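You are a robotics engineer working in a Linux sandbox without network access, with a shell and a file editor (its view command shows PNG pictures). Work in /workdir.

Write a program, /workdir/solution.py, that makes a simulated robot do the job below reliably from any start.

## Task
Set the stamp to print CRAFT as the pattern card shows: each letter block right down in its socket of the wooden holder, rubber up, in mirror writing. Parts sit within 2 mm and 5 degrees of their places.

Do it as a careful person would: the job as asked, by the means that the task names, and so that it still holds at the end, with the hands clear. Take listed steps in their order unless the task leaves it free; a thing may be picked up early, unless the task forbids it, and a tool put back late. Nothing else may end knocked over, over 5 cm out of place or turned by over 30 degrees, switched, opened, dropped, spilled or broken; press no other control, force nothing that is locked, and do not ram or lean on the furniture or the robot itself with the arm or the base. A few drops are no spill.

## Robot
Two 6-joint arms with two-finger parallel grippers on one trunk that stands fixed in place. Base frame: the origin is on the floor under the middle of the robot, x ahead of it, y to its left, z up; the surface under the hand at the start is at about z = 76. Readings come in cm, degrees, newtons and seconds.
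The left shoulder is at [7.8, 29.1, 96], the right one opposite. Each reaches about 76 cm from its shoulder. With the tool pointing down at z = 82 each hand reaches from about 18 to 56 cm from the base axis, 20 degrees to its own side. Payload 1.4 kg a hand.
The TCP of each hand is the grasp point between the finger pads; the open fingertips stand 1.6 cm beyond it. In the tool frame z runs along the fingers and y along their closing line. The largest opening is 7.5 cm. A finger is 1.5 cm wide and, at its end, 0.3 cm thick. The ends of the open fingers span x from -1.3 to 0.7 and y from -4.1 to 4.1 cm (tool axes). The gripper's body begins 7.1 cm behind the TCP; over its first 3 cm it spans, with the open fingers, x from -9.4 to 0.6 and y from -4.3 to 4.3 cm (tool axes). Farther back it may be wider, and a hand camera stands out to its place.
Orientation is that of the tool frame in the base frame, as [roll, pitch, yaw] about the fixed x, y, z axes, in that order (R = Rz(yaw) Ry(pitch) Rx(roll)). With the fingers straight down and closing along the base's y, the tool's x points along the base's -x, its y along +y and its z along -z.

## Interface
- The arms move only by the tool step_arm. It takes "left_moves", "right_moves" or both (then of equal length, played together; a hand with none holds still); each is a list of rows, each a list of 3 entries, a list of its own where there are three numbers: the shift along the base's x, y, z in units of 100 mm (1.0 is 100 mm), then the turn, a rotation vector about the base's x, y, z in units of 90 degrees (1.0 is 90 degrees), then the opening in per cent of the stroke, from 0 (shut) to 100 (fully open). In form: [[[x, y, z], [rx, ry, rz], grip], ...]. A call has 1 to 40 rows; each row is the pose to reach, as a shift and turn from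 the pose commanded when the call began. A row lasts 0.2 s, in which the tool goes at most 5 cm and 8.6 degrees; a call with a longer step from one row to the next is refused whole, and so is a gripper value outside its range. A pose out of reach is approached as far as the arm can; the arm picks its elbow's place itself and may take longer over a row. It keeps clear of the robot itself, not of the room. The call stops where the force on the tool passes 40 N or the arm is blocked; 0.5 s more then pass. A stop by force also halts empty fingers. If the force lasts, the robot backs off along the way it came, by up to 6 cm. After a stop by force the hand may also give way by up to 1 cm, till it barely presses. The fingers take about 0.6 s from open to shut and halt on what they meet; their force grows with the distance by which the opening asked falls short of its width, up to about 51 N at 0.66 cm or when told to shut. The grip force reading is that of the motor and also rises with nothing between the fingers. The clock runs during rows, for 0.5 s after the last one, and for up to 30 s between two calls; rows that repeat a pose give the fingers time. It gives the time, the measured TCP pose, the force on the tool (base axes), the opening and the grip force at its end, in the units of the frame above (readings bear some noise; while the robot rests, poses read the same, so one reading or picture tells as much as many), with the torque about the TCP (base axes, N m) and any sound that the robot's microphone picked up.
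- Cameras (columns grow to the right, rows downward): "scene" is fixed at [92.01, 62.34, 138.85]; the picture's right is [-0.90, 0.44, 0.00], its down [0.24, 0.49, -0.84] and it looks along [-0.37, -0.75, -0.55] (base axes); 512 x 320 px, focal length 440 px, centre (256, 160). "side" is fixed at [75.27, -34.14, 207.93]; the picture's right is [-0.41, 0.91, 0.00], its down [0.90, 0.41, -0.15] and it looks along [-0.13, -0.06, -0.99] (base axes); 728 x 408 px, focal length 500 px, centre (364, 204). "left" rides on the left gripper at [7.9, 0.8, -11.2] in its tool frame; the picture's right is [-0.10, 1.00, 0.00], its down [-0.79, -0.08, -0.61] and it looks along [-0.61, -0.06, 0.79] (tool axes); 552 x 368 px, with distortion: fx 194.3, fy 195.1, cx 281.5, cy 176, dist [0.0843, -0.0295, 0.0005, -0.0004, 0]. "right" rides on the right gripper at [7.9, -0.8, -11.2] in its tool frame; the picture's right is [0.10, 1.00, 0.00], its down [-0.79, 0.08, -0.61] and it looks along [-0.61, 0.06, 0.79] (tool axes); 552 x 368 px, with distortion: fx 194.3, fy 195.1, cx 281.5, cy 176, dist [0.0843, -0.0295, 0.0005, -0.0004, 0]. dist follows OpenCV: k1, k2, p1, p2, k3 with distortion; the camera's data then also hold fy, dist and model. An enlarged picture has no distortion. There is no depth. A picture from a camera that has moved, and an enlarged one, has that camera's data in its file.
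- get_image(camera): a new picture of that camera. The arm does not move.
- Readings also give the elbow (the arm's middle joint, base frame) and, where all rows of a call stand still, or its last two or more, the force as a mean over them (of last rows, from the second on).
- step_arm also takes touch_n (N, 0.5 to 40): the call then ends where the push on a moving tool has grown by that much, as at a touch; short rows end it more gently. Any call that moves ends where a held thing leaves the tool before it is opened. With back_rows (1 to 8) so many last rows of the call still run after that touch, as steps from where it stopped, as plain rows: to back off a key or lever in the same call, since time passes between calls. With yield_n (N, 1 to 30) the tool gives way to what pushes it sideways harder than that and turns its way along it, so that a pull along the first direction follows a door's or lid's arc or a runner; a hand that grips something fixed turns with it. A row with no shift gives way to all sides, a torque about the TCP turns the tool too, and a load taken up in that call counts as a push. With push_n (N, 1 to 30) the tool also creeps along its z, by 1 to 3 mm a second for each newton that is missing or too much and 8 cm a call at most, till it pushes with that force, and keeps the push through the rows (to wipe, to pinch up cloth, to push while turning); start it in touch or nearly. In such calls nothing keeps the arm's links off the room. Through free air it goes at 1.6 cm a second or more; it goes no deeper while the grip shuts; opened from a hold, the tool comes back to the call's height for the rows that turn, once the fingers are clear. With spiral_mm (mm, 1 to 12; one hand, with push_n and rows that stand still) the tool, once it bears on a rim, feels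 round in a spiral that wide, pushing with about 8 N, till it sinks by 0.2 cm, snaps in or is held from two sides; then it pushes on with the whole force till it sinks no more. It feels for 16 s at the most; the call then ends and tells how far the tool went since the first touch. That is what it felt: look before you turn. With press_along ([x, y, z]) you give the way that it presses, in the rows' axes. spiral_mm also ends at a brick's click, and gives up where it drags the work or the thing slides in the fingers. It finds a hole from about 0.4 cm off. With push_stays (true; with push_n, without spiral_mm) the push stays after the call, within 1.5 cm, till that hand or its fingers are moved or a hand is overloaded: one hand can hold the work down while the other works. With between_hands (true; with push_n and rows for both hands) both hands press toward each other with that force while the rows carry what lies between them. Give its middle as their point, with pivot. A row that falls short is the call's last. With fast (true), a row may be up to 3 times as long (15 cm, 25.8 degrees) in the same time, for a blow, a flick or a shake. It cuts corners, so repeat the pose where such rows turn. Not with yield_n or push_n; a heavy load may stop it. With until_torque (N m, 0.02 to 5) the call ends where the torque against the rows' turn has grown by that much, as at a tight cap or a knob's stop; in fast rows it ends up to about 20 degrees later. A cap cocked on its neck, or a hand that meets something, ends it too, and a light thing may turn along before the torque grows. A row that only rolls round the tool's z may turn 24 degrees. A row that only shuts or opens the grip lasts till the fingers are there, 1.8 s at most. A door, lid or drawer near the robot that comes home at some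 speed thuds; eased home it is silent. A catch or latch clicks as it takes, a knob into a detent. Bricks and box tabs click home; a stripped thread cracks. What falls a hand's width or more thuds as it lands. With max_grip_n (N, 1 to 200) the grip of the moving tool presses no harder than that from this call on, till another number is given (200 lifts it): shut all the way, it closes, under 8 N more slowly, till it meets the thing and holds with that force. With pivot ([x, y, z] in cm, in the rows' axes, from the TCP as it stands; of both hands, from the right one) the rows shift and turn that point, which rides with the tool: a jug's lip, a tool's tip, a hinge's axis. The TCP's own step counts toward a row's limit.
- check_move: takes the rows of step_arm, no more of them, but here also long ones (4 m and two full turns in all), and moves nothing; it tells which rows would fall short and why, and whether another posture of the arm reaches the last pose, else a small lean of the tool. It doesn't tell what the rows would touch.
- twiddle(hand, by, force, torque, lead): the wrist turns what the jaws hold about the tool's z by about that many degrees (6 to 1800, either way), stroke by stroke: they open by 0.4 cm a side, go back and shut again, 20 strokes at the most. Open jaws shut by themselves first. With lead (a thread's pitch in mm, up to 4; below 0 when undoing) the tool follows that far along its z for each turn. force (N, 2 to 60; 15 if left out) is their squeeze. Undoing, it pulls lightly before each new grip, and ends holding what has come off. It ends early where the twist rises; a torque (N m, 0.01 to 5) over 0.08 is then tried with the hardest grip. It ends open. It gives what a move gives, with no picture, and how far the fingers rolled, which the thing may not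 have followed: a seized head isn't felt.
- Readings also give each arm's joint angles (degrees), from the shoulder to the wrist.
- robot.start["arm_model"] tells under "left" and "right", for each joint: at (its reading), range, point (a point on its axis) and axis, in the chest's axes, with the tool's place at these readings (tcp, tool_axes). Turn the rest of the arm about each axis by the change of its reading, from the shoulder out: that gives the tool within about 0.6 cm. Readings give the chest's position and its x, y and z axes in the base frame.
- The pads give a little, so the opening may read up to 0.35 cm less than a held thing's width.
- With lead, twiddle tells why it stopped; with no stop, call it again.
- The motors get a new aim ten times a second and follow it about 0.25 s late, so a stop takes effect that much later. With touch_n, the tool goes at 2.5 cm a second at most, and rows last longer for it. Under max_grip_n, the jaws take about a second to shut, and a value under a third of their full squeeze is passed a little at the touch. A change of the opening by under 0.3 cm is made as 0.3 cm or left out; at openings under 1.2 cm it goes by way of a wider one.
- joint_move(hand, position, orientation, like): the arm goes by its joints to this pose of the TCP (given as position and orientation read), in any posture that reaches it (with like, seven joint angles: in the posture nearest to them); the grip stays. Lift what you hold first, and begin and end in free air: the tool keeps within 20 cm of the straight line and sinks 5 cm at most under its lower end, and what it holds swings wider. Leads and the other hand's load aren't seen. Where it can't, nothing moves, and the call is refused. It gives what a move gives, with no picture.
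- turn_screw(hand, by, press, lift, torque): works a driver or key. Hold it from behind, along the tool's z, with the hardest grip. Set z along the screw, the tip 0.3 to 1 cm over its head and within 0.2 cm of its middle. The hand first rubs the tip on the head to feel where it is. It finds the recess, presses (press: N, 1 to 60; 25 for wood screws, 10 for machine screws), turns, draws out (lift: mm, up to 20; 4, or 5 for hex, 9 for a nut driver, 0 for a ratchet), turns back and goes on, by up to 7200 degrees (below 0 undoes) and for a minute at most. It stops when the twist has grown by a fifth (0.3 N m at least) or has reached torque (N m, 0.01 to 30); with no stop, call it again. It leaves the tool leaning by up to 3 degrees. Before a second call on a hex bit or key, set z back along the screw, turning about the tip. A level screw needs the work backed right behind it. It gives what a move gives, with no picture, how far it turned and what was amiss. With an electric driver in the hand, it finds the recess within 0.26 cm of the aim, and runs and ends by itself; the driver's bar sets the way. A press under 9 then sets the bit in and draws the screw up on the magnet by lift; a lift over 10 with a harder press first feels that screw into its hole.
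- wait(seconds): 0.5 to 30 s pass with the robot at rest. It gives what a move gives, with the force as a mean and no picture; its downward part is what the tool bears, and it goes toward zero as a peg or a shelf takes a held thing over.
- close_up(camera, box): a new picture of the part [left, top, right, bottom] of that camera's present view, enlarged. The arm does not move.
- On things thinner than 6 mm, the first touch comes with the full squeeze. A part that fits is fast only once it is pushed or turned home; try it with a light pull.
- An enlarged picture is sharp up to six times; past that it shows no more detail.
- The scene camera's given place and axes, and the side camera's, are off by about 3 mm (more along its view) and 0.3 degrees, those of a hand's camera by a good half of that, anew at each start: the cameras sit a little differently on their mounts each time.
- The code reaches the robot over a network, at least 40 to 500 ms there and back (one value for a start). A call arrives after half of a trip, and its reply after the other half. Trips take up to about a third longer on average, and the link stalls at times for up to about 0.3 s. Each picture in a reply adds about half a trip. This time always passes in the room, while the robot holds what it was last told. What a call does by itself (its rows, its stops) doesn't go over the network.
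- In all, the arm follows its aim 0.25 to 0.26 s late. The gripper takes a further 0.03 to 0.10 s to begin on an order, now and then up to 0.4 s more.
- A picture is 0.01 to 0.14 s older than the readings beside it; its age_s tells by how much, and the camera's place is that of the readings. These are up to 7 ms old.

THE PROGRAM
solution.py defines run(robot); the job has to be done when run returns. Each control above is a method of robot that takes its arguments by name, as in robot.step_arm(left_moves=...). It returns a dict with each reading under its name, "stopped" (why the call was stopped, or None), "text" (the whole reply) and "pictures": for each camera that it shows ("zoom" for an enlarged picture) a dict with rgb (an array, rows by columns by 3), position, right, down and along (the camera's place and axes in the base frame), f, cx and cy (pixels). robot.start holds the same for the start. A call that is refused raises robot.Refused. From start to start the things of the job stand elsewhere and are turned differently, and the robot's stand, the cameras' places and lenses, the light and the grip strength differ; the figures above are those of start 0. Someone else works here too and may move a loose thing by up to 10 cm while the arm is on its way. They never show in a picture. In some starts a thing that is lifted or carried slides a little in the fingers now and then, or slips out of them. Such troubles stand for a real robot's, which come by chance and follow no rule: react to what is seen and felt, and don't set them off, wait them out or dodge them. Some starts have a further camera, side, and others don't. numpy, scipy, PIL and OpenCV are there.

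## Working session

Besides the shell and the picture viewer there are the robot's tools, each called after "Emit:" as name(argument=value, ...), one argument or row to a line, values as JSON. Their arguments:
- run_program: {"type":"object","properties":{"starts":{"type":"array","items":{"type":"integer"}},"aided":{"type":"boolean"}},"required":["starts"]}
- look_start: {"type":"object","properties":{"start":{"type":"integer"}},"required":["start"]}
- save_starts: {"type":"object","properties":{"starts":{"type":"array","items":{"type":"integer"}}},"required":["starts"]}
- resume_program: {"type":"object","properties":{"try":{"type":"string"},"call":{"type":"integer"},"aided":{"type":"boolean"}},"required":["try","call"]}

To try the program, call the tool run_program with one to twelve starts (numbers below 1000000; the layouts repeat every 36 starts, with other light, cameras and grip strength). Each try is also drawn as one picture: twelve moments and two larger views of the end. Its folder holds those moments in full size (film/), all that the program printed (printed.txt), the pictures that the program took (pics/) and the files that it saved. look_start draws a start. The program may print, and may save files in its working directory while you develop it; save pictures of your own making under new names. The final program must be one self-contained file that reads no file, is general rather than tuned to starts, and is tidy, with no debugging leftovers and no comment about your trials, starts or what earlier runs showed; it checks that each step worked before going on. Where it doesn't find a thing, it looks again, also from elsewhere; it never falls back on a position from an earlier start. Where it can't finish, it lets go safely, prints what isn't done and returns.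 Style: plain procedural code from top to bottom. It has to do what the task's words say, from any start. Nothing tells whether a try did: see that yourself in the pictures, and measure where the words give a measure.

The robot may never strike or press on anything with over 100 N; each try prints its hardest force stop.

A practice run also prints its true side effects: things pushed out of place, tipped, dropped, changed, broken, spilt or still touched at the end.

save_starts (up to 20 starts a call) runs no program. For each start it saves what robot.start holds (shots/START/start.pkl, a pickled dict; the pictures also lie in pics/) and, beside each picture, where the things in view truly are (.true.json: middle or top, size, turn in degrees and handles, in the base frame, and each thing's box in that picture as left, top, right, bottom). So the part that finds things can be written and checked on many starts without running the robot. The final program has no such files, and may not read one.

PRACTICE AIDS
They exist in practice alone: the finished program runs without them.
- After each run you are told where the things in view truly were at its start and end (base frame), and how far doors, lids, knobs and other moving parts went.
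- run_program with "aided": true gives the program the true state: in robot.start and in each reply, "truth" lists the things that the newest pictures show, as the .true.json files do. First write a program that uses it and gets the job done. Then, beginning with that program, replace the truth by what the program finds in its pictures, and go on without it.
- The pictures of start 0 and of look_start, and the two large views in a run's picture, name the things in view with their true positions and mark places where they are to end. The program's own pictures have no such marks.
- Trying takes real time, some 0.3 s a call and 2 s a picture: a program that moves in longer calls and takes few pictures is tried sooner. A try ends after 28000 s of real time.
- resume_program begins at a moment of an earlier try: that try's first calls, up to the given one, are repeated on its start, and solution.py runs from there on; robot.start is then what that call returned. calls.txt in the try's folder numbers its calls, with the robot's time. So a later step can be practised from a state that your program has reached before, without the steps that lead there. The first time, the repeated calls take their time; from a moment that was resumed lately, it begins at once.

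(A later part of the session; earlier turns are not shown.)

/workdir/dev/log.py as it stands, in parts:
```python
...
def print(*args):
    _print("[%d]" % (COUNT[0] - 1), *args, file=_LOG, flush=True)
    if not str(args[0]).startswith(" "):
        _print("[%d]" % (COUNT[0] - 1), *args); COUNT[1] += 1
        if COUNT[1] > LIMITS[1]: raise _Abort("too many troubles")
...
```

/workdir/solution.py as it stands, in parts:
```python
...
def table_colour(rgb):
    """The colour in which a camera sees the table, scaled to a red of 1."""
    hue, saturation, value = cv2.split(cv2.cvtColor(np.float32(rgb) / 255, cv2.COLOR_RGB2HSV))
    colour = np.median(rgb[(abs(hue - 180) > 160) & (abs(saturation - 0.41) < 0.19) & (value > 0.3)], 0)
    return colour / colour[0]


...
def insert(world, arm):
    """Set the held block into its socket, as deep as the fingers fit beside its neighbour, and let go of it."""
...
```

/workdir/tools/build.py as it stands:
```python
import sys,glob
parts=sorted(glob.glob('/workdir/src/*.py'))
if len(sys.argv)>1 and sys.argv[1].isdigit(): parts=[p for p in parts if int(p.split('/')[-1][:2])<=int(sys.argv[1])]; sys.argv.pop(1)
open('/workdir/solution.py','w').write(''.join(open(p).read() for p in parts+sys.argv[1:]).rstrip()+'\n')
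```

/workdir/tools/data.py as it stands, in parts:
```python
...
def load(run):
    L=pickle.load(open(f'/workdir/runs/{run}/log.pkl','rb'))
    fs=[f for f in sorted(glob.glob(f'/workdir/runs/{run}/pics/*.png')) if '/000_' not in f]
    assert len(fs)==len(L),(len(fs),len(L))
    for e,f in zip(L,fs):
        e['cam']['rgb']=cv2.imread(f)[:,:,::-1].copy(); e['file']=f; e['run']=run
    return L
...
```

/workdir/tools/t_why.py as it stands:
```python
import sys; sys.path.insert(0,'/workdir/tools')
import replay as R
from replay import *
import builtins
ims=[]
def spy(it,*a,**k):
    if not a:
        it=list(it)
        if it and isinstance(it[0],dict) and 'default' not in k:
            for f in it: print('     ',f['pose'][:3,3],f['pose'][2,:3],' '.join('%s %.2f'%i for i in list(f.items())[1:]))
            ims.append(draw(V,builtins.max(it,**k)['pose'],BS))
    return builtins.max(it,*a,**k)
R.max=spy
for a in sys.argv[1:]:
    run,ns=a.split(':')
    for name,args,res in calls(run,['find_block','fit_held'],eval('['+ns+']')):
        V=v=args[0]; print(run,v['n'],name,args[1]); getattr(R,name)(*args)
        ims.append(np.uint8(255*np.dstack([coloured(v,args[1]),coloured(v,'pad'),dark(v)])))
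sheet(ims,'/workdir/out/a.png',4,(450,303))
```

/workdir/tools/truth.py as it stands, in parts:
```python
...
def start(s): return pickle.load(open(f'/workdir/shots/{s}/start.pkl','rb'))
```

Emit:
save_starts(
  starts=[5000,5001,5002,5003,5004,5005,5006,5007,5008,5009,5010,5011,5012,5013,5014,5015,5016,5017,5018,5019],
)

```text
shots/5000: start.pkl, pics/000_scene.true.json, pics/000_right.true.json, pics/000_left.true.json, pics/000_side.true.json
shots/5001: start.pkl, pics/000_scene.true.json, pics/000_right.true.json, pics/000_left.true.json, pics/000_side.true.json
shots/5002: start.pkl, pics/000_scene.true.json, pics/000_right.true.json, pics/000_left.true.json, pics/000_side.true.json
shots/5003: start.pkl, pics/000_scene.true.json, pics/000_right.true.json, pics/000_left.true.json, pics/000_side.true.json
shots/5004: start.pkl, pics/000_scene.true.json, pics/000_right.true.json, pics/000_left.true.json, pics/000_side.true.json
shots/5005: start.pkl, pics/000_scene.true.json, pics/000_right.true.json, pics/000_left.true.json, pics/000_side.true.json
shots/5006: start.pkl, pics/000_scene.true.json, pics/000_right.true.json, pics/000_left.true.json, pics/000_side.true.json
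shots/5007: start.pkl, pics/000_scene.true.json, pics/000_right.true.json, pics/000_left.true.json, pics/000_side.true.json
shots/5008: start.pkl, pics/000_scene.true.json, pics/000_right.true.json, pics/000_left.true.json, pics/000_side.true.json
shots/5009: start.pkl, pics/000_scene.true.json, pics/000_right.true.json, pics/000_left.true.json, pics/000_side.true.json
shots/5010: start.pkl, pics/000_scene.true.json, pics/000_right.true.json, pics/000_left.true.json, pics/000_side.true.json
shots/5011: start.pkl, pics/000_scene.true.json, pics/000_right.true.json, pics/000_left.true.json, pics/000_side.true.json
shots/5012: start.pkl, pics/000_scene.true.json, pics/000_right.true.json, pics/000_left.true.json, pics/000_side.true.json
shots/5013: start.pkl, pics/000_scene.true.json, pics/000_right.true.json, pics/000_left.true.json, pics/000_side.true.json
shots/5014: start.pkl, pics/000_scene.true.json, pics/000_right.true.json, pics/000_left.true.json, pics/000_side.true.json
shots/5015: start.pkl, pics/000_scene.true.json, pics/000_right.true.json, pics/000_left.true.json, pics/000_side.true.json
shots/5016: start.pkl, pics/000_scene.true.json, pics/000_right.true.json, pics/000_left.true.json, pics/000_side.true.json
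shots/5017: start.pkl, pics/000_scene.true.json, pics/000_right.true.json, pics/000_left.true.json, pics/000_side.true.json
shots/5018: start.pkl, pics/000_scene.true.json, pics/000_right.true.json, pics/000_left.true.json, pics/000_side.true.json
shots/5019: start.pkl, pics/000_scene.true.json, pics/000_right.true.json, pics/000_left.true.json, pics/000_side.true.json
```

```bash
cd /workdir && python3 - <<'E'
import glob,pickle,numpy as np,cv2,sys
sys.path.insert(0,'.')
import solution as S
np.set_printoptions(precision=2,suppress=True,linewidth=170)
rows=[];ids=[]
for f in glob.glob('shots/*/start.pkl'):
    st=pickle.load(open(f,'rb'))
    for h in ('left','right'):
        rgb=st['pictures'][h]['rgb']; c=S.table_colour(rgb)
        H,Sa,V=cv2.split(cv2.cvtColor(np.float32(rgb)/255,cv2.COLOR_RGB2HSV))
        m=(abs(H-180)>160)&(abs(Sa-.41)<.19)&(V>.3)
        hh,ss,_=cv2.cvtColor(np.float32(c)[None,None],cv2.COLOR_RGB2HSV)[0,0]
        rows.append([(hh+180)%360-180,ss,np.median(V[m]),m.mean(),(rgb[m][:,0]>=254).mean()]); ids.append((f.split('/')[1],h))
rows=np.array(rows); print(len(rows)); print(np.percentile(rows,[0,5,50,95,100],axis=0))
for k in range(3):
    o=np.argsort(rows[:,k]); print(k,[ids[i] for i in o[:3]],[ids[i] for i in o[-3:]])
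E
```

```text
112
[[ 0.    0.32  0.49  0.2   0.  ]
 [ 4.05  0.37  0.63  0.22  0.  ]
 [ 8.47  0.43  0.76  0.4   0.  ]
 [11.32  0.48  0.91  0.51  0.15]
 [13.85  0.52  1.    0.55  0.67]]
0 [('5015', 'left'), ('5015', 'right'), ('34', 'right')] [('3', 'left'), ('3', 'right'), ('5008', 'left')]
1 [('5015', 'left'), ('16', 'left'), ('5015', 'right')] [('32', 'right'), ('15', 'right'), ('8', 'left')]
2 [('5017', 'left'), ('5017', 'right'), ('16', 'left')] [('5001', 'right'), ('5008', 'left'), ('5002', 'right')]
```

```bash
cd /workdir && python3 tools/build.py dev/log.py
```

```text
(no output)
```

Emit:
run_program(
  starts=[5001,5002,5008,5015,5017,5013,5016,5018],
  aided=true,
)

```text
start 5001: the program ran to its end; ended at 800 s after 458 calls; force stops 0; side effects: none; picture: runs/023_start5001/film.png
truly, at the start (base frame, cm): stamp holder middle [43.2, -17.4, 77.5], turned -81.0 degrees; red letter block middle [32.1, -12.1, 77.5], turned 139.0 degrees; yellow letter block middle [50.9, -12.1, 77.5], turned -101.0 degrees; blue letter block middle [46.3, 15.9, 77.9], turned 20.0 degrees; green letter block middle [33.6, 7.1, 77.5], turned 137.0 degrees; orange letter block middle [47.1, 6.6, 78.3], turned -105.0 degrees; stamp pattern card middle [35.9, -40.0, 81.5], turned -99.0 degrees; purple letter block middle [46.3, 1.7, 78.3], turned -7.0 degrees; white letter block middle [40.7, 4.9, 78.3], turned -91.0 degrees; letter board middle [43.7, 4.6, 76.4], turned -97.0 degrees; felt pen middle [58.6, 22.3, 76.6], turned -178.0 degrees; folded paper strip middle [64.7, -17.7, 76.4], its own corners [[53.8, -19.2, 76.0], [69.1, -18.9, 76.2], [72.6, -15.9, 76.3], [54.0, -16.4, 76.1]], 94% lying open; glue cap middle [60.4, -51.2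, 83.4], turned -97.0 degrees; pen cap middle [58.9, 16.9, 76.6], turned -178.0 degrees; glue stick middle [60.4, -51.2, 80.3], turned -97.0 degrees; paper strip middle [67.1, -34.4, 76.1], its own corners [[77.6, -23.8, 76.1], [55.0, -43.2, 76.1], [56.6, -45.2, 76.1], [79.2, -25.7, 76.1]], 100% lying open
truly, at the end (base frame, cm): stamp holder middle [43.0, -18.7, 77.5], turned -81.0 degrees; red letter block middle [43.9, -24.1, 79.5], turned -81.0 degrees; yellow letter block middle [43.5, -21.4, 79.5], turned -81.0 degrees; blue letter block middle [43.0, -18.7, 79.5], turned -81.0 degrees; green letter block middle [42.6, -16.0, 79.5], turned -81.0 degrees; orange letter block middle [42.1, -13.2, 79.5], turned -81.0 degrees; stamp pattern card middle [35.9, -40.0, 81.5], turned -99.0 degrees; glue cap middle [60.4, -51.2, 83.4], turned -97.0 degrees; white letter block middle [40.7, 4.9, 78.3], turned -91.0 degrees; paper circle middle [53.0, -58.4, 76.0], its own corners [[51.4, -56.3, 76.0], [50.9, -60.1, 76.0], [54.7, -60.5, 76.0], [55.1, -56.8, 76.0]], 100% lying open; felt pen middle [58.6, 22.3, 76.6], turned -178.0 degrees; glue stick middle [60.4, -51.2, 80.3], turned -97.0 degrees; letter board middle [43.7, 4.6, 76.4], turned -97.0 degrees; glue stick knob middle [60.4, -51.2, 76.6], turned to -0.0 degrees (shut 0.0, open 360.0)
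truly, parts that move: glue stick knob turns from 0 (shut) to 360 (open) degrees: -0 at the start, -0 to -0 on the way, -0 at the end; peg's sprung half turns from 0 (shut) to 14 (open) degrees: -0 at the start, -0 to -0 on the way, -0 at the end
[150] Trouble: block T can't be made out.
[195] The stamp is set to print CRAFT.

start 5002: the program ran to its end; ended at 538 s after 364 calls; force stops 0; side effects: none; picture: runs/023_start5002/film.png
truly, at the start (base frame, cm): stamp holder middle [52.1, -19.1, 77.5], turned -103.0 degrees; red letter block middle [34.1, 3.9, 77.5], turned -18.0 degrees; yellow letter block middle [45.2, -7.0, 78.3], turned -176.0 degrees; blue letter block middle [54.7, 17.2, 77.5], turned -10.0 degrees; green letter block middle [44.0, 11.6, 78.3], turned 25.0 degrees; orange letter block middle [50.0, 4.0, 78.3], turned -99.0 degrees; white letter block middle [43.8, 1.8, 78.3], turned -85.0 degrees; purple letter block middle [49.7, -0.8, 78.3], turned -1.0 degrees; letter board middle [46.8, 1.7, 76.4], turned -91.0 degrees; stamp pattern card middle [48.7, -39.8, 81.5], turned -123.0 degrees; felt pen middle [59.7, 22.2, 76.6], turned -169.0 degrees
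truly, at the end (base frame, cm): stamp holder middle [51.6, -20.1, 77.5], turned -101.0 degrees; red letter block middle [50.5, -25.4, 79.5], turned -101.0 degrees; yellow letter block middle [51.0, -22.7, 79.5], turned -101.0 degrees; blue letter block middle [51.5, -20.0, 79.5], turned -101.0 degrees; green letter block middle [52.1, -17.4, 79.5], turned -100.0 degrees; orange letter block middle [52.6, -14.7, 79.5], turned -101.0 degrees; stamp pattern card middle [48.7, -39.8, 81.5], turned -123.0 degrees; felt pen middle [59.7, 22.2, 76.6], turned -169.0 degrees
truly, parts that move: peg's sprung half turns from 0 (shut) to 14 (open) degrees: -0 at the start, -0 to -0 on the way, -0 at the end; peg's sprung half turns from 0 (shut) to 14 (open) degrees: -0 at the start, -0 to -0 on the way, -0 at the end; peg's sprung half turns from 0 (shut) to 14 (open) degrees: -0 at the start, -0 to -0 on the way, -0 at the end
[144] The stamp is set to print CRAFT.

start 5008: the program ran to its end; ended at 948 s after 476 calls; force stops 0; side effects: none; picture: runs/023_start5008/film.png
truly, at the start (base frame, cm): stamp holder middle [36.5, -19.6, 77.5], turned -100.0 degrees; red letter block middle [25.8, -18.9, 77.5], turned 120.0 degrees; yellow letter block middle [46.0, -12.2, 77.5], turned 82.0 degrees; blue letter block middle [42.5, 8.7, 78.3], turned -89.0 degrees; green letter block middle [27.5, 4.2, 77.5], turned 120.0 degrees; orange letter block middle [42.3, 3.9, 78.3], turned -101.0 degrees; stamp pattern card middle [40.4, -41.1, 81.5], turned -111.0 degrees; purple letter block middle [41.8, -1.0, 78.3], turned -3.0 degrees; white letter block middle [36.1, 1.9, 78.3], turned -87.0 degrees; felt pen middle [53.4, 20.2, 76.6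], turned -176.0 degrees; letter board middle [39.1, 1.7, 76.4], turned -93.0 degrees; folded paper strip middle [60.4, -19.7, 76.4], its own corners [[49.5, -21.4, 76.0], [64.9, -20.8, 76.2], [68.3, -17.7, 76.3], [49.7, -18.7, 76.1]], 94% lying open; pen cap middle [53.8, 14.8, 76.6], turned -176.0 degrees; glue cap middle [56.9, -53.3, 83.4], turned -95.0 degrees; paper strip middle [63.2, -36.4, 76.1], its own corners [[73.5, -25.5, 76.1], [51.4, -45.4, 76.1], [53.0, -47.4, 76.1], [75.2, -27.4, 76.1]], 100% lying open; glue stick middle [56.9, -53.3, 80.3], turned -95.0 degrees
truly, at the end (base frame, cm): stamp holder middle [35.3, -20.6, 77.5], turned -101.0 degrees; red letter block middle [34.2, -26.0, 79.5], turned -101.0 degrees; yellow letter block middle [34.7, -23.3, 79.5], turned -101.0 degrees; blue letter block middle [35.3, -20.6, 79.5], turned -101.0 degrees; green letter block middle [35.8, -17.9, 79.5], turned -101.0 degrees; orange letter block middle [36.3, -15.2, 79.5], turned -101.0 degrees; stamp pattern card middle [40.4, -41.1, 81.5], turned -111.0 degrees; glue cap middle [56.9, -53.3, 83.4], turned -95.0 degrees; glue stick middle [56.9, -53.3, 80.3], turned -95.0 degrees; paper circle middle [49.7, -60.7, 76.0], its own corners [[48.0, -58.6, 76.0], [47.7, -62.4, 76.0], [51.5, -62.8, 76.0], [51.8, -59.0, 76.0]], 100% lying open; felt pen middle [53.4, 20.2, 76.6], turned -176.0 degrees; white letter block middle [36.1, 1.9, 78.3], turned -87.0 degrees; paper strip middle [63.2, -36.4, 76.1], its own corners [[73.5, -25.5, 76.1], [51.4, -45.4, 76.1], [53.0, -47.4, 76.1], [75.2, -27.4, 76.1]], 100% lying open; pen cap middle [53.8, 14.8, 76.6], turned -176.0 degrees
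truly, parts that move: glue stick knob turns from 0 (shut) to 360 (open) degrees: -0 at the start, -0 to -0 on the way, -0 at the end; peg's sprung half turns from 0 (shut) to 14 (open) degrees: -0 at the start, -0 to -0 on the way, -0 at the end
[110] Trouble: block F is not where it was.
[130] Trouble: block F is not where it was.
[195] The stamp is set to print CRAFT.

start 5015: the program ran to its end; ended at 595 s after 387 calls; force stops 0; side effects: none; picture: runs/023_start5015/film.png
truly, at the start (base frame, cm): stamp holder middle [51.5, -14.8, 77.5], turned -50.0 degrees; red letter block middle [46.9, -1.0, 78.3], turned -117.0 degrees; yellow letter block middle [58.6, 1.1, 77.9], turned -116.0 degrees; blue letter block middle [60.9, 17.2, 77.5], turned -134.0 degrees; green letter block middle [37.0, -4.2, 77.5], turned 24.0 degrees; orange letter block middle [53.1, 10.8, 78.3], turned -94.0 degrees; stamp pattern card middle [59.3, -34.2, 81.5], turned -78.0 degrees; white letter block middle [47.2, 8.0, 78.3], turned -80.0 degrees; felt pen middle [61.3, 28.4, 76.6], turned -164.0 degrees; purple letter block middle [53.3, 5.9, 78.3], turned 4.0 degrees; letter board middle [50.2, 8.2, 76.4], turned -86.0 degrees; pen cap middle [62.8, 23.2, 76.6], turned -164.0 degrees
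truly, at the end (base frame, cm): stamp holder middle [51.8, -15.5, 77.5], turned -49.0 degrees; red letter block middle [55.4, -19.7, 79.5], turned -49.0 degrees; yellow letter block middle [53.6, -17.6, 79.5], turned -49.0 degrees; blue letter block middle [51.8, -15.5, 79.5], turned -49.0 degrees; green letter block middle [50.1, -13.4, 79.5], turned -49.0 degrees; orange letter block middle [48.2, -11.4, 79.5], turned -49.0 degrees; stamp pattern card middle [59.3, -34.2, 81.5], turned -78.0 degrees; white letter block middle [47.2, 8.0, 78.3], turned -80.0 degrees; felt pen middle [61.3, 28.4, 76.6], turned -164.0 degrees
truly, parts that move: peg's sprung half turns from 0 (shut) to 14 (open) degrees: -0 at the start, -0 to -0 on the way, -0 at the end
[152] The stamp is set to print CRAFT.

start 5017: the program ran to its end; ended at 864 s after 557 calls; force stops 0; side effects: none; picture: runs/023_start5017/film.png
truly, at the start (base frame, cm): stamp holder middle [50.7, -8.9, 77.5], turned -93.0 degrees; red letter block middle [42.6, 1.1, 77.5], turned 155.0 degrees; yellow letter block middle [50.2, 6.7, 78.3], turned -160.0 degrees; blue letter block middle [63.6, 21.3, 77.5], turned -28.0 degrees; green letter block middle [38.4, 11.6, 77.5], turned 133.0 degrees; orange letter block middle [54.3, 17.0, 78.3], turned -98.0 degrees; stamp pattern card middle [51.6, -32.0, 81.5], turned -124.0 degrees; white letter block middle [48.2, 14.6, 78.3], turned -84.0 degrees; purple letter block middle [54.1, 12.1, 78.3], turned 0.0 degrees; letter board middle [51.2, 14.6, 76.4], turned -90.0 degrees; felt pen middle [64.1, 33.0, 76.6], turned -171.0 degrees
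truly, at the end (base frame, cm): stamp holder middle [50.2, -10.2, 77.5], turned -90.0 degrees; red letter block middle [50.1, -15.6, 79.5], turned -90.0 degrees; yellow letter block middle [50.1, -12.9, 79.5], turned -90.0 degrees; blue letter block middle [50.1, -10.2, 79.5], turned -90.0 degrees; green letter block middle [50.2, -7.5, 79.5], turned -90.0 degrees; orange letter block middle [50.2, -4.7, 79.5], turned -90.0 degrees; stamp pattern card middle [51.6, -32.0, 81.5], turned -124.0 degrees; white letter block middle [48.2, 14.6, 78.3], turned -84.0 degrees; letter board middle [51.2, 14.6, 76.4], turned -90.0 degrees; purple letter block middle [54.1, 12.1, 78.3], turned 0.0 degrees; felt pen middle [64.1, 33.0, 76.6], turned -171.0 degrees
truly, parts that move: glue stick knob turns from 0 (shut) to 360 (open) degrees: -0 at the start, -0 to -0 on the way, -0 at the end; peg's sprung half turns from 0 (shut) to 14 (open) degrees: -0 at the start, -0 to -0 on the way, -0 at the end
[223] The stamp is set to print CRAFT.

start 5013: the program ran to its end; ended at 782 s after 475 calls; force stops 0; side effects: none; picture: runs/023_start5013/film.png
truly, at the start (base frame, cm): stamp holder middle [50.7, -8.5, 77.5], turned -66.0 degrees; red letter block middle [37.8, 6.3, 77.1], turned -169.0 degrees; yellow letter block middle [70.7, 1.6, 77.5], turned 164.0 degrees; blue letter block middle [66.7, 23.5, 77.5], turned -36.0 degrees; green letter block middle [37.5, 23.0, 77.4], turned -75.0 degrees; orange letter block middle [49.3, 16.9, 78.3], turned -96.0 degrees; stamp pattern card middle [46.0, -28.9, 81.5], turned -132.0 degrees; white letter block middle [43.3, 14.3, 78.3], turned -82.0 degrees; purple letter block middle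 [49.3, 12.0, 78.3], turned 2.0 degrees; letter board middle [46.3, 14.4, 76.4], turned -88.0 degrees; felt pen middle [59.9, 33.0, 76.6], turned -171.0 degrees
truly, at the end (base frame, cm): stamp holder middle [51.0, -9.6, 77.5], turned -65.0 degrees; red letter block middle [53.2, -14.5, 79.5], turned -65.0 degrees; yellow letter block middle [52.1, -12.0, 79.5], turned -65.0 degrees; blue letter block middle [50.9, -9.5, 79.5], turned -65.0 degrees; green letter block middle [49.8, -7.1, 79.5], turned -65.0 degrees; orange letter block middle [48.7, -4.6, 79.5], turned -65.0 degrees; stamp pattern card middle [46.0, -28.9, 81.5], turned -132.0 degrees; white letter block middle [43.3, 14.3, 78.3], turned -82.0 degrees; letter board middle [46.3, 14.4, 76.4], turned -88.0 degrees; purple letter block middle [49.3, 12.0, 78.3], turned 2.0 degrees; felt pen middle [59.9, 33.0, 76.6], turned -171.0 degrees; pen cap middle [60.7, 27.7, 76.6], turned -171.0 degrees
truly, parts that move: peg's sprung half turns from 0 (shut) to 14 (open) degrees: -0 at the start, -0 to -0 on the way, -0 at the end; peg's sprung half turns from 0 (shut) to 14 (open) degrees: -0 at the start, -0 to -0 on the way, -0 at the end; peg's sprung half turns from 0 (shut) to 14 (open) degrees: -0 at the start, -0 to -0 on the way, -0 at the end
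[174] The stamp is set to print CRAFT.

start 5016: the program ran to its end; ended at 542 s after 332 calls; force stops 0; side effects: none; picture: runs/023_start5016/film.png
truly, at the start (base frame, cm): stamp holder middle [53.1, -19.1, 77.5], turned -93.0 degrees; red letter block middle [42.7, -11.0, 77.5], turned -176.0 degrees; yellow letter block middle [58.0, -7.4, 78.3], turned -100.0 degrees; blue letter block middle [57.6, 14.3, 77.4], turned -178.0 degrees; green letter block middle [40.6, 1.7, 77.5], turned 3.0 degrees; orange letter block middle [57.0, 4.4, 78.3], turned -103.0 degrees; stamp pattern card middle [57.9, -40.9, 81.5], turned -122.0 degrees; white letter block middle [50.7, 2.6, 78.3], turned -89.0 degrees; purple letter block middle [56.3, -0.4, 78.3], turned -5.0 degrees; letter board middle [53.6, 2.3, 76.4], turned -95.0 degrees
truly, at the end (base frame, cm): stamp holder middle [52.9, -20.0, 77.5], turned -92.0 degrees; red letter block middle [52.7, -25.4, 79.5], turned -92.0 degrees; yellow letter block middle [52.8, -22.7, 79.5], turned -92.0 degrees; blue letter block middle [52.9, -20.0, 79.5], turned -92.0 degrees; green letter block middle [53.0, -17.2, 79.5], turned -92.0 degrees; orange letter block middle [53.2, -14.5, 79.5], turned -92.0 degrees; stamp pattern card middle [57.9, -40.9, 81.5], turned -122.0 degrees
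truly, parts that move: peg's sprung half turns from 0 (shut) to 14 (open) degrees: -0 at the start, -0 to -0 on the way, -0 at the end; peg's sprung half turns from 0 (shut) to 14 (open) degrees: -0 at the start, -0 to -0 on the way, -0 at the end; peg's sprung half turns from 0 (shut) to 14 (open) degrees: -0 at the start, -0 to -0 on the way, -0 at the end
[140] The stamp is set to print CRAFT.

start 5018: the program ran to its end; ended at 917 s after 575 calls; force stops 0; side effects: none; picture: runs/023_start5018/film.png
truly, at the start (base frame, cm): stamp holder middle [42.2, -16.7, 77.5], turned -89.0 degrees; red letter block middle [39.3, -6.1, 77.1], turned 47.0 degrees; yellow letter block middle [45.4, -2.7, 78.3], turned 19.0 degrees; blue letter block middle [53.6, 6.9, 77.5], turned 27.0 degrees; green letter block middle [41.2, 14.6, 78.3], turned 68.0 degrees; orange letter block middle [46.8, 8.0, 78.3], turned -102.0 degrees; stamp pattern card middle [44.1, -36.4, 81.5], turned -95.0 degrees; white letter block middle [40.6, 6.1, 78.3], turned -88.0 degrees; purple letter block middle [46.3, 3.2, 78.3], turned -4.0 degrees; letter board middle [43.6, 5.9, 76.4], turned -94.0 degrees; felt pen middle [56.8, 25.1, 76.6], turned -171.0 degrees; lamp head middle [72.4, 51.0, 106.1], turned to 27.6 degrees (shut -20.0, open 70.0)
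truly, at the end (base frame, cm): stamp holder middle [41.6, -17.8, 77.5], turned -89.0 degrees; red letter block middle [41.7, -23.2, 79.5], turned -89.0 degrees; yellow letter block middle [41.6, -20.5, 79.5], turned -89.0 degrees; blue letter block middle [41.6, -17.7, 79.5], turned -89.0 degrees; green letter block middle [41.6, -15.0, 79.5], turned -89.0 degrees; orange letter block middle [41.6, -12.3, 79.5], turned -89.0 degrees; stamp pattern card middle [44.1, -36.4, 81.5], turned -95.0 degrees; felt pen middle [56.8, 25.1, 76.6], turned -171.0 degrees; white letter block middle [40.6, 6.1, 78.3], turned -88.0 degrees; letter board middle [43.6, 5.9, 76.4], turned -94.0 degrees
truly, parts that move: lamp head turns from -20 (shut) to 70 (open) degrees: 27.6 at the start, 27.6 to 27.6 on the way, 27.6 at the end; peg's sprung half turns from 0 (shut) to 14 (open) degrees: -0 at the start, -0 to -0 on the way, -0 at the end; glue stick knob turns from 0 (shut) to 360 (open) degrees: -0 at the start, -0 to -0 on the way, -0 at the end
[29] Trouble: there is no room to put block C down.
[29] Trouble: the right arm didn't get there (stopped in row 6 (right hand): the held thing left the tool; the commanded pose is now the measured one).
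[126] Trouble: block A is not in the fingers.
[126] Trouble: the left arm didn't get there (out of reach).
[218] The stamp is set to print CRAFT.
ABORT too many troubles
```

```bash
cd /workdir && tools/lg 023_start5018 24 29 "holder \[|seated" | grep -E "^\[" | cut -c1-135; echo ...; tools/lg 023_start5018 120 127 "holder \[|seated" | grep -E "^\[" | cut -c1-135; echo == 5001;  tools/lg 023_start5001 130 150 "holder \[|seated|saw [EP]" | grep -E "^\[" | cut -c1-135; echo == 5017; grep -E "grasp|rest|sunk" runs/023_start5017/log.txt | grep -v "at grasp" | awk '/ fit /{if($NF>0.12||$(NF-5)<1.35)print $1,"fit",$NF;next}{print $1,$2,$3,$4}' | tr '\n' ';' | cut -c1-1800
```

```text
[25] saw R [45.07 -3.09 78.14] [44.77 -3.2 78.42] up [-0.03 0.03 1. ] share 0.94 match 0.78 score 11.60
[26] saw C [38.72 -6.23 77.48] [38.95 -5.96 77.26] up [-1. -0.04 -0. ] share 0.64 match 0.87 score 5.81
[26] grasp C right 0.0 0.0 0.0 0.0 k 2 phi 40 cost 8.7 [ 33. 25. 53. -127. 9. 7.]
[27] saw C [38.92 -6.05 77.29] None
[27] at grasp [-0.04 -0.1 -0.08 -0.21 0.24 -0. ] seen shift [0. 0. 0.]
[28] saw C [38.92 -6.05 77.29] None
[28] at grasp [ 0.02 -0.17 -0.14 -0.22 0.18 -0.09] seen shift [0. 0. 0.]
[28] opening 2.76 [ 0.03 -0.18 -0.14 -0.22 0.18 -0.09]
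[29] held C [-0.18 -0.11 -3.66 -0.31 -9.46 0.39] share 0.34 share 0.33 match -0.09 score 6.56
[29] rest [32.5 6. 77.4] up [0. 0. 1.] tip -20 cost inf [ 66. 45. 17. -75. -27. 117.]
[29] Trouble: there is no room to put block C down.
[29] TEXT .8]
[29] Trouble: the right arm didn't get there (stopped in row 6 (right hand): the held thing left the tool; the commanded pose is now th
...
[120] held R [ 0.03 0. -0.04 0.12 0.33 -0. ] share 0.98 share 0.98 match 0.87 score 6.73
[120] fit [-0. -0.01 0.03 -0.17 -0.28 0.47] sunk 0.93
[121] grasp A left 0.0 0.0 0.0 0.0 k 0 phi 340 cost 4.2 [-28. 62. -38. -37. 16. 52.]
[121] TRAVEL left [-29. 59. -43. -28. 16. 52.] [ 0.07 0.67 -1.66 0.89 0.48 -0.4 ]
[122] saw T [46.51 7.56 78.78] [47.4 7.68 78.04] up [ 0.02 -0.02 1. ] share 0.93 match 0.93 score 13.94
[123] saw E [45.93 2.83 78.47] None
[124] saw A [53.44 6.34 77.59] [54.2 6.49 77.13] up [-0.02 -0. 1. ] share 0.98 match 0.92 score 9.01
[124] grasp A left 0.0 0.0 0.0 0.0 k 0 phi 340 cost 3.7 [-28. 65. -42. -35. 16. 53.]
[125] saw A [54.18 6.49 77.15] [54.31 6.69 77.13] up [-0.02 -0. 1. ] share 0.98 match 0.93 score 8.88
[125] at grasp [ 0.81 -0.38 1.14 -0.32 -1.38 -0.14] seen shift [ 0.15 0.22 -0. ]
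[126] saw A [54.33 6.71 77.15] [54.5 6.56 77.19] up [-0.02 -0. 1. ] share 0.97 match 0.92 score 8.07
[126] at grasp [ 1. -0.37 1.56 -0.61 -1.86 0.19] seen shift [ 0.17 -0.14 0.07]
[126] opening 0.0 [ 1.11 -0.48 1.81 -0.74 -2.25 0.18]
[126] Trouble: block A is not in the fingers.
[126] TEXT t hand out of reach, approached as far as the arm can: row 1 (row 1: the arm can't take that pose from this posture; short b
[126] Trouble: the left arm didn't get there (out of reach).
== 5001
[131] held F [ 0.02 -0.01 -0.02 0.01 0.2 -0.32] share 0.98 share 0.98 match 0.87 score 7.03
[131] fit [-0.03 -0. 0.21 0.07 0.11 0.04] sunk 0.67
[132] grasp T right 0.0 0.0 0.0 0.0 k 1 phi 340 cost 4.5 [ 45. 67. -49. -29. -17. -58.]
[132] TRAVEL right [ 45. 66. -58. -18. -17. -59.] [ 0.07 -1.28 2.44 -1.18 0.01 -0.15]
[135] saw T [45.73 6.44 78.28] [47.6 7.35 78.77] up [-0.01 -0.04 1. ] share 0.96 match 0.90 score 9.23
[135] grasp T left 0.0 0.0 0.0 0.0 k 0 phi 0 cost 4.1 [-34. 57. -30. -27. 0. -71.]
[138] saw T [47.7 7.34 78.68] [45.71 6.28 77.81] up [-0.01 -0. 1. ] share 0.97 match 0.85 score 7.49
[138] grasp T right 0.0 0.0 0.0 0.0 k 1 phi 340 cost 2.2 [ 44. 67. -47. -30. -17. -58.]
[138] TRAVEL right [ 45. 65. -55. -20. -17. -59.] [ 0.08 -1.28 2.53 -1.21 0.18 0.03]
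[141] saw T [45.72 6.28 77.82] [47.77 7.32 78.62] up [-0.01 -0.05 1. ] share 0.96 match 0.76 score 8.58
[141] grasp T left 0.0 0.0 0.0 0.0 k 0 phi 0 cost 4.1 [-34. 57. -30. -27. 0. -70.]
[144] saw T [47.48 7.35 78.99] [45.71 6.22 77.73] up [-0.01 -0. 1. ] share 0.99 match 0.85 score 7.29
[144] grasp T right 0.0 0.0 0.0 0.0 k 1 phi 340 cost 2.3 [ 44. 66. -47. -30. -17. -58.]
[147] saw T [45.71 6.22 77.74] [47.81 7.26 78.6 ] up [-0.01 -0.05 1. ] share 0.92 match 0.74 score 8.56
[147] grasp T left 0.0 0.0 0.0 0.0 k 0 phi 0 cost 4.1 [-34. 57. -30. -27. 0. -70.]
[150] saw T [47.5 7.29 79. ] [45.7 6.2 77.73] up [-0.01 -0. 1. ] share 0.99 match 0.85 score 7.23
[150] Trouble: block T can't be made out.
[150] TRAVEL right [ 33. 9. -23. -4. -8. -22.] [-0.6 -0.53 1.28 -1.63 0.43 0.61]
== 5017
[25] grasp C left;[27] grasp C left;[29] grasp C left;[32] rest [38. 4.;[32] rest [38. 4.;[33] rest [38. 4.;[36] grasp C right;[38] grasp C right;[40] grasp C right;[43] rest [ 41.5;[46] fit 0.05;[49] fit 0.05;[63] fit 0.31;[65] fit 0.99;[66] grasp R left;[69] grasp R left;[72] grasp R left;[75] rest [38. 4.;[75] rest [38. 4.;[76] rest [38. 4.;[79] grasp R right;[81] grasp R right;[83] grasp R right;[86] rest [42.5 -7.5;[99] fit 0.26;[101] fit 0.99;[102] grasp A left;[103] grasp A left;[105] grasp A left;[108] rest [42.5 -7.5;[108] rest [42.5 -7.5;[109] rest [42.5 -7.5;[112] grasp A right;[114] grasp A right;[116] grasp A right;[119] rest [ 41.5;[126] fit 0.01;[130] fit 0.01;[138] fit 0.10;[140] fit 0.09;[146] fit 0.00;[152] fit 0.00;[156] fit 0.47;[157] grasp F left;[159] grasp F left;[160] grasp F left;[163] rest [38. 4.;[163] rest [38. 4.;[164] rest [38. 4.;[166] grasp F right;[167] grasp F right;[168] grasp F right;[171] rest [ 43.;[178] fit 0.02;[184] fit 0.16;[186] fit 0.83;[187] grasp T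 left;[190] grasp T left;[193] rest [38. 4.;[193] rest [38. 4.;[194] rest [38. 4.;[196] grasp T right;[197] grasp T right;[198] grasp T right;[201] rest [ 43.;[206] fit 0.00;[218] fit 0.00;[220] fit 0.17;[222] fit 0.77;
```

```bash
cd /workdir && python3 tools/t_why.py 023_start5018:26,27,28,29 023_start5008:110,130 | cut -c1-130 | awk 'NR<=60'
```

```text
023_start5018 26 find_block C
      [38.95 -5.96 77.26] [-1.   -0.04 -0.  ] share 0.62 match 0.87 score 5.80 merit 10.35
      [38.95 -5.96 77.26] [-1.   -0.04 -0.  ] share 0.63 match 0.87 score 5.81 merit 10.39
      [38.95 -5.96 77.26] [-1.   -0.04 -0.  ] share 0.63 match 0.87 score 5.80 merit 10.39
      [38.95 -5.96 77.26] [-1.   -0.04 -0.  ] share 0.63 match 0.87 score 5.80 merit 10.39
      [38.95 -5.96 77.26] [-1.   -0.04 -0.  ] share 0.64 match 0.87 score 5.81 merit 10.44
      [38.96 -5.96 77.25] [-1.   -0.04 -0.  ] share 0.64 match 0.87 score 5.80 merit 10.43
023_start5018 27 find_block C
      [41.48 -3.31 77.1 ] [-0.55  0.79 -0.27] share 0.00 match 0.00 score -4.40 merit -4.40
      [41.82 -2.24 77.59] [-0.09  0.97 -0.24] share 0.00 match 0.00 score -4.14 merit -4.14
      [40.84 -3.04 77.23] [-0.97 -0.05 -0.22] share 0.00 match 0.00 score -4.35 merit -4.35
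      [41.79 -2.5  77.75] [-0.08  0.97 -0.22] share 0.00 match 0.00 score -4.25 merit -4.25
      [38.64 -5.88 77.33] [-0.11  0.97  0.22] share 0.25 match 0.32 score -4.22 merit -2.82
      [39.48 -6.05 77.03] [-0.12  0.92  0.38] share 0.09 match 0.13 score -3.73 merit -3.20
      [38.72 -5.92 77.61] [-0.97 -0.06  0.23] share 0.17 match 0.11 score -3.99 merit -3.28
      [37.9  -7.35 78.31] [-0.18  0.98  0.11] share 0.04 match 0.03 score -5.74 merit -5.57
      [38.99 -5.77 77.25] [-1.   -0.03 -0.01] share 0.20 match 0.88 score -1.04 merit 1.61
      [38.98 -5.75 77.25] [-1.   -0.04 -0.01] share 0.21 match 0.88 score -1.02 merit 1.68
023_start5018 28 find_block C
023_start5018 29 fit_held C
      [-0.3  -0.11 -1.76] [ 0.7   0.02 -0.72] share 0.33 match -0.09 score 6.56 merit 7.87
      [-1.91 -0.33  0.19] [ 0.81 -0.04 -0.59] share 0.48 match 0.15 score 3.34 merit 5.07
      [-1.89 -0.34  0.22] [ 0.79 -0.04 -0.62] share 0.47 match 0.14 score 3.40 merit 5.10
      [-1.89 -0.33  0.22] [ 0.79 -0.04 -0.61] share 0.48 match 0.14 score 3.40 merit 5.12
      [ 0.08 -0.05  1.8 ] [ 0.4   0.12 -0.91] share 0.35 match 0.50 score -1.76 merit 0.30
      [-1.88 -0.34  0.24] [-0.78  0.05 -0.63] share 0.47 match 0.22 score 3.04 merit 4.90
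  held C [-0.18 -0.11 -3.66 -0.31 -9.46  0.39] free [ 0.07 -0.01  0.11 -0.67  5.68  0.77] share 0.34 share 0.33 match -0.09 score 
023_start5008 110 find_block F
      [25.42  5.47 77.76] [0.11 0.03 0.99] share 0.95 match 0.00 score 2.59 merit 6.85
      [25.31  5.58 77.67] [-0.02 -0.    1.  ] share 0.95 match 0.00 score 2.60 merit 6.88
      [25.31  5.58 77.68] [-0.02 -0.    1.  ] share 0.95 match 0.00 score 2.60 merit 6.87
      [26.56  4.27 81.41] [-0.01  0.03  1.  ] share 0.95 match 0.00 score 2.21 merit 5.06
023_start5008 130 find_block F
      [25.37  5.55 77.71] [0. 0. 1.] share 0.95 match 0.00 score 2.50 merit 6.76
      [25.32  5.61 77.65] [-0.07 -0.01  1.  ] share 0.95 match 0.00 score 2.49 merit 6.75
      [25.38  5.54 77.7 ] [0.03 0.   1.  ] share 0.95 match 0.00 score 2.50 merit 6.76
      [26.38  4.53 80.91] [ 0.06 -0.31  0.95] share 0.95 match 0.00 score 2.08 merit 4.92
```

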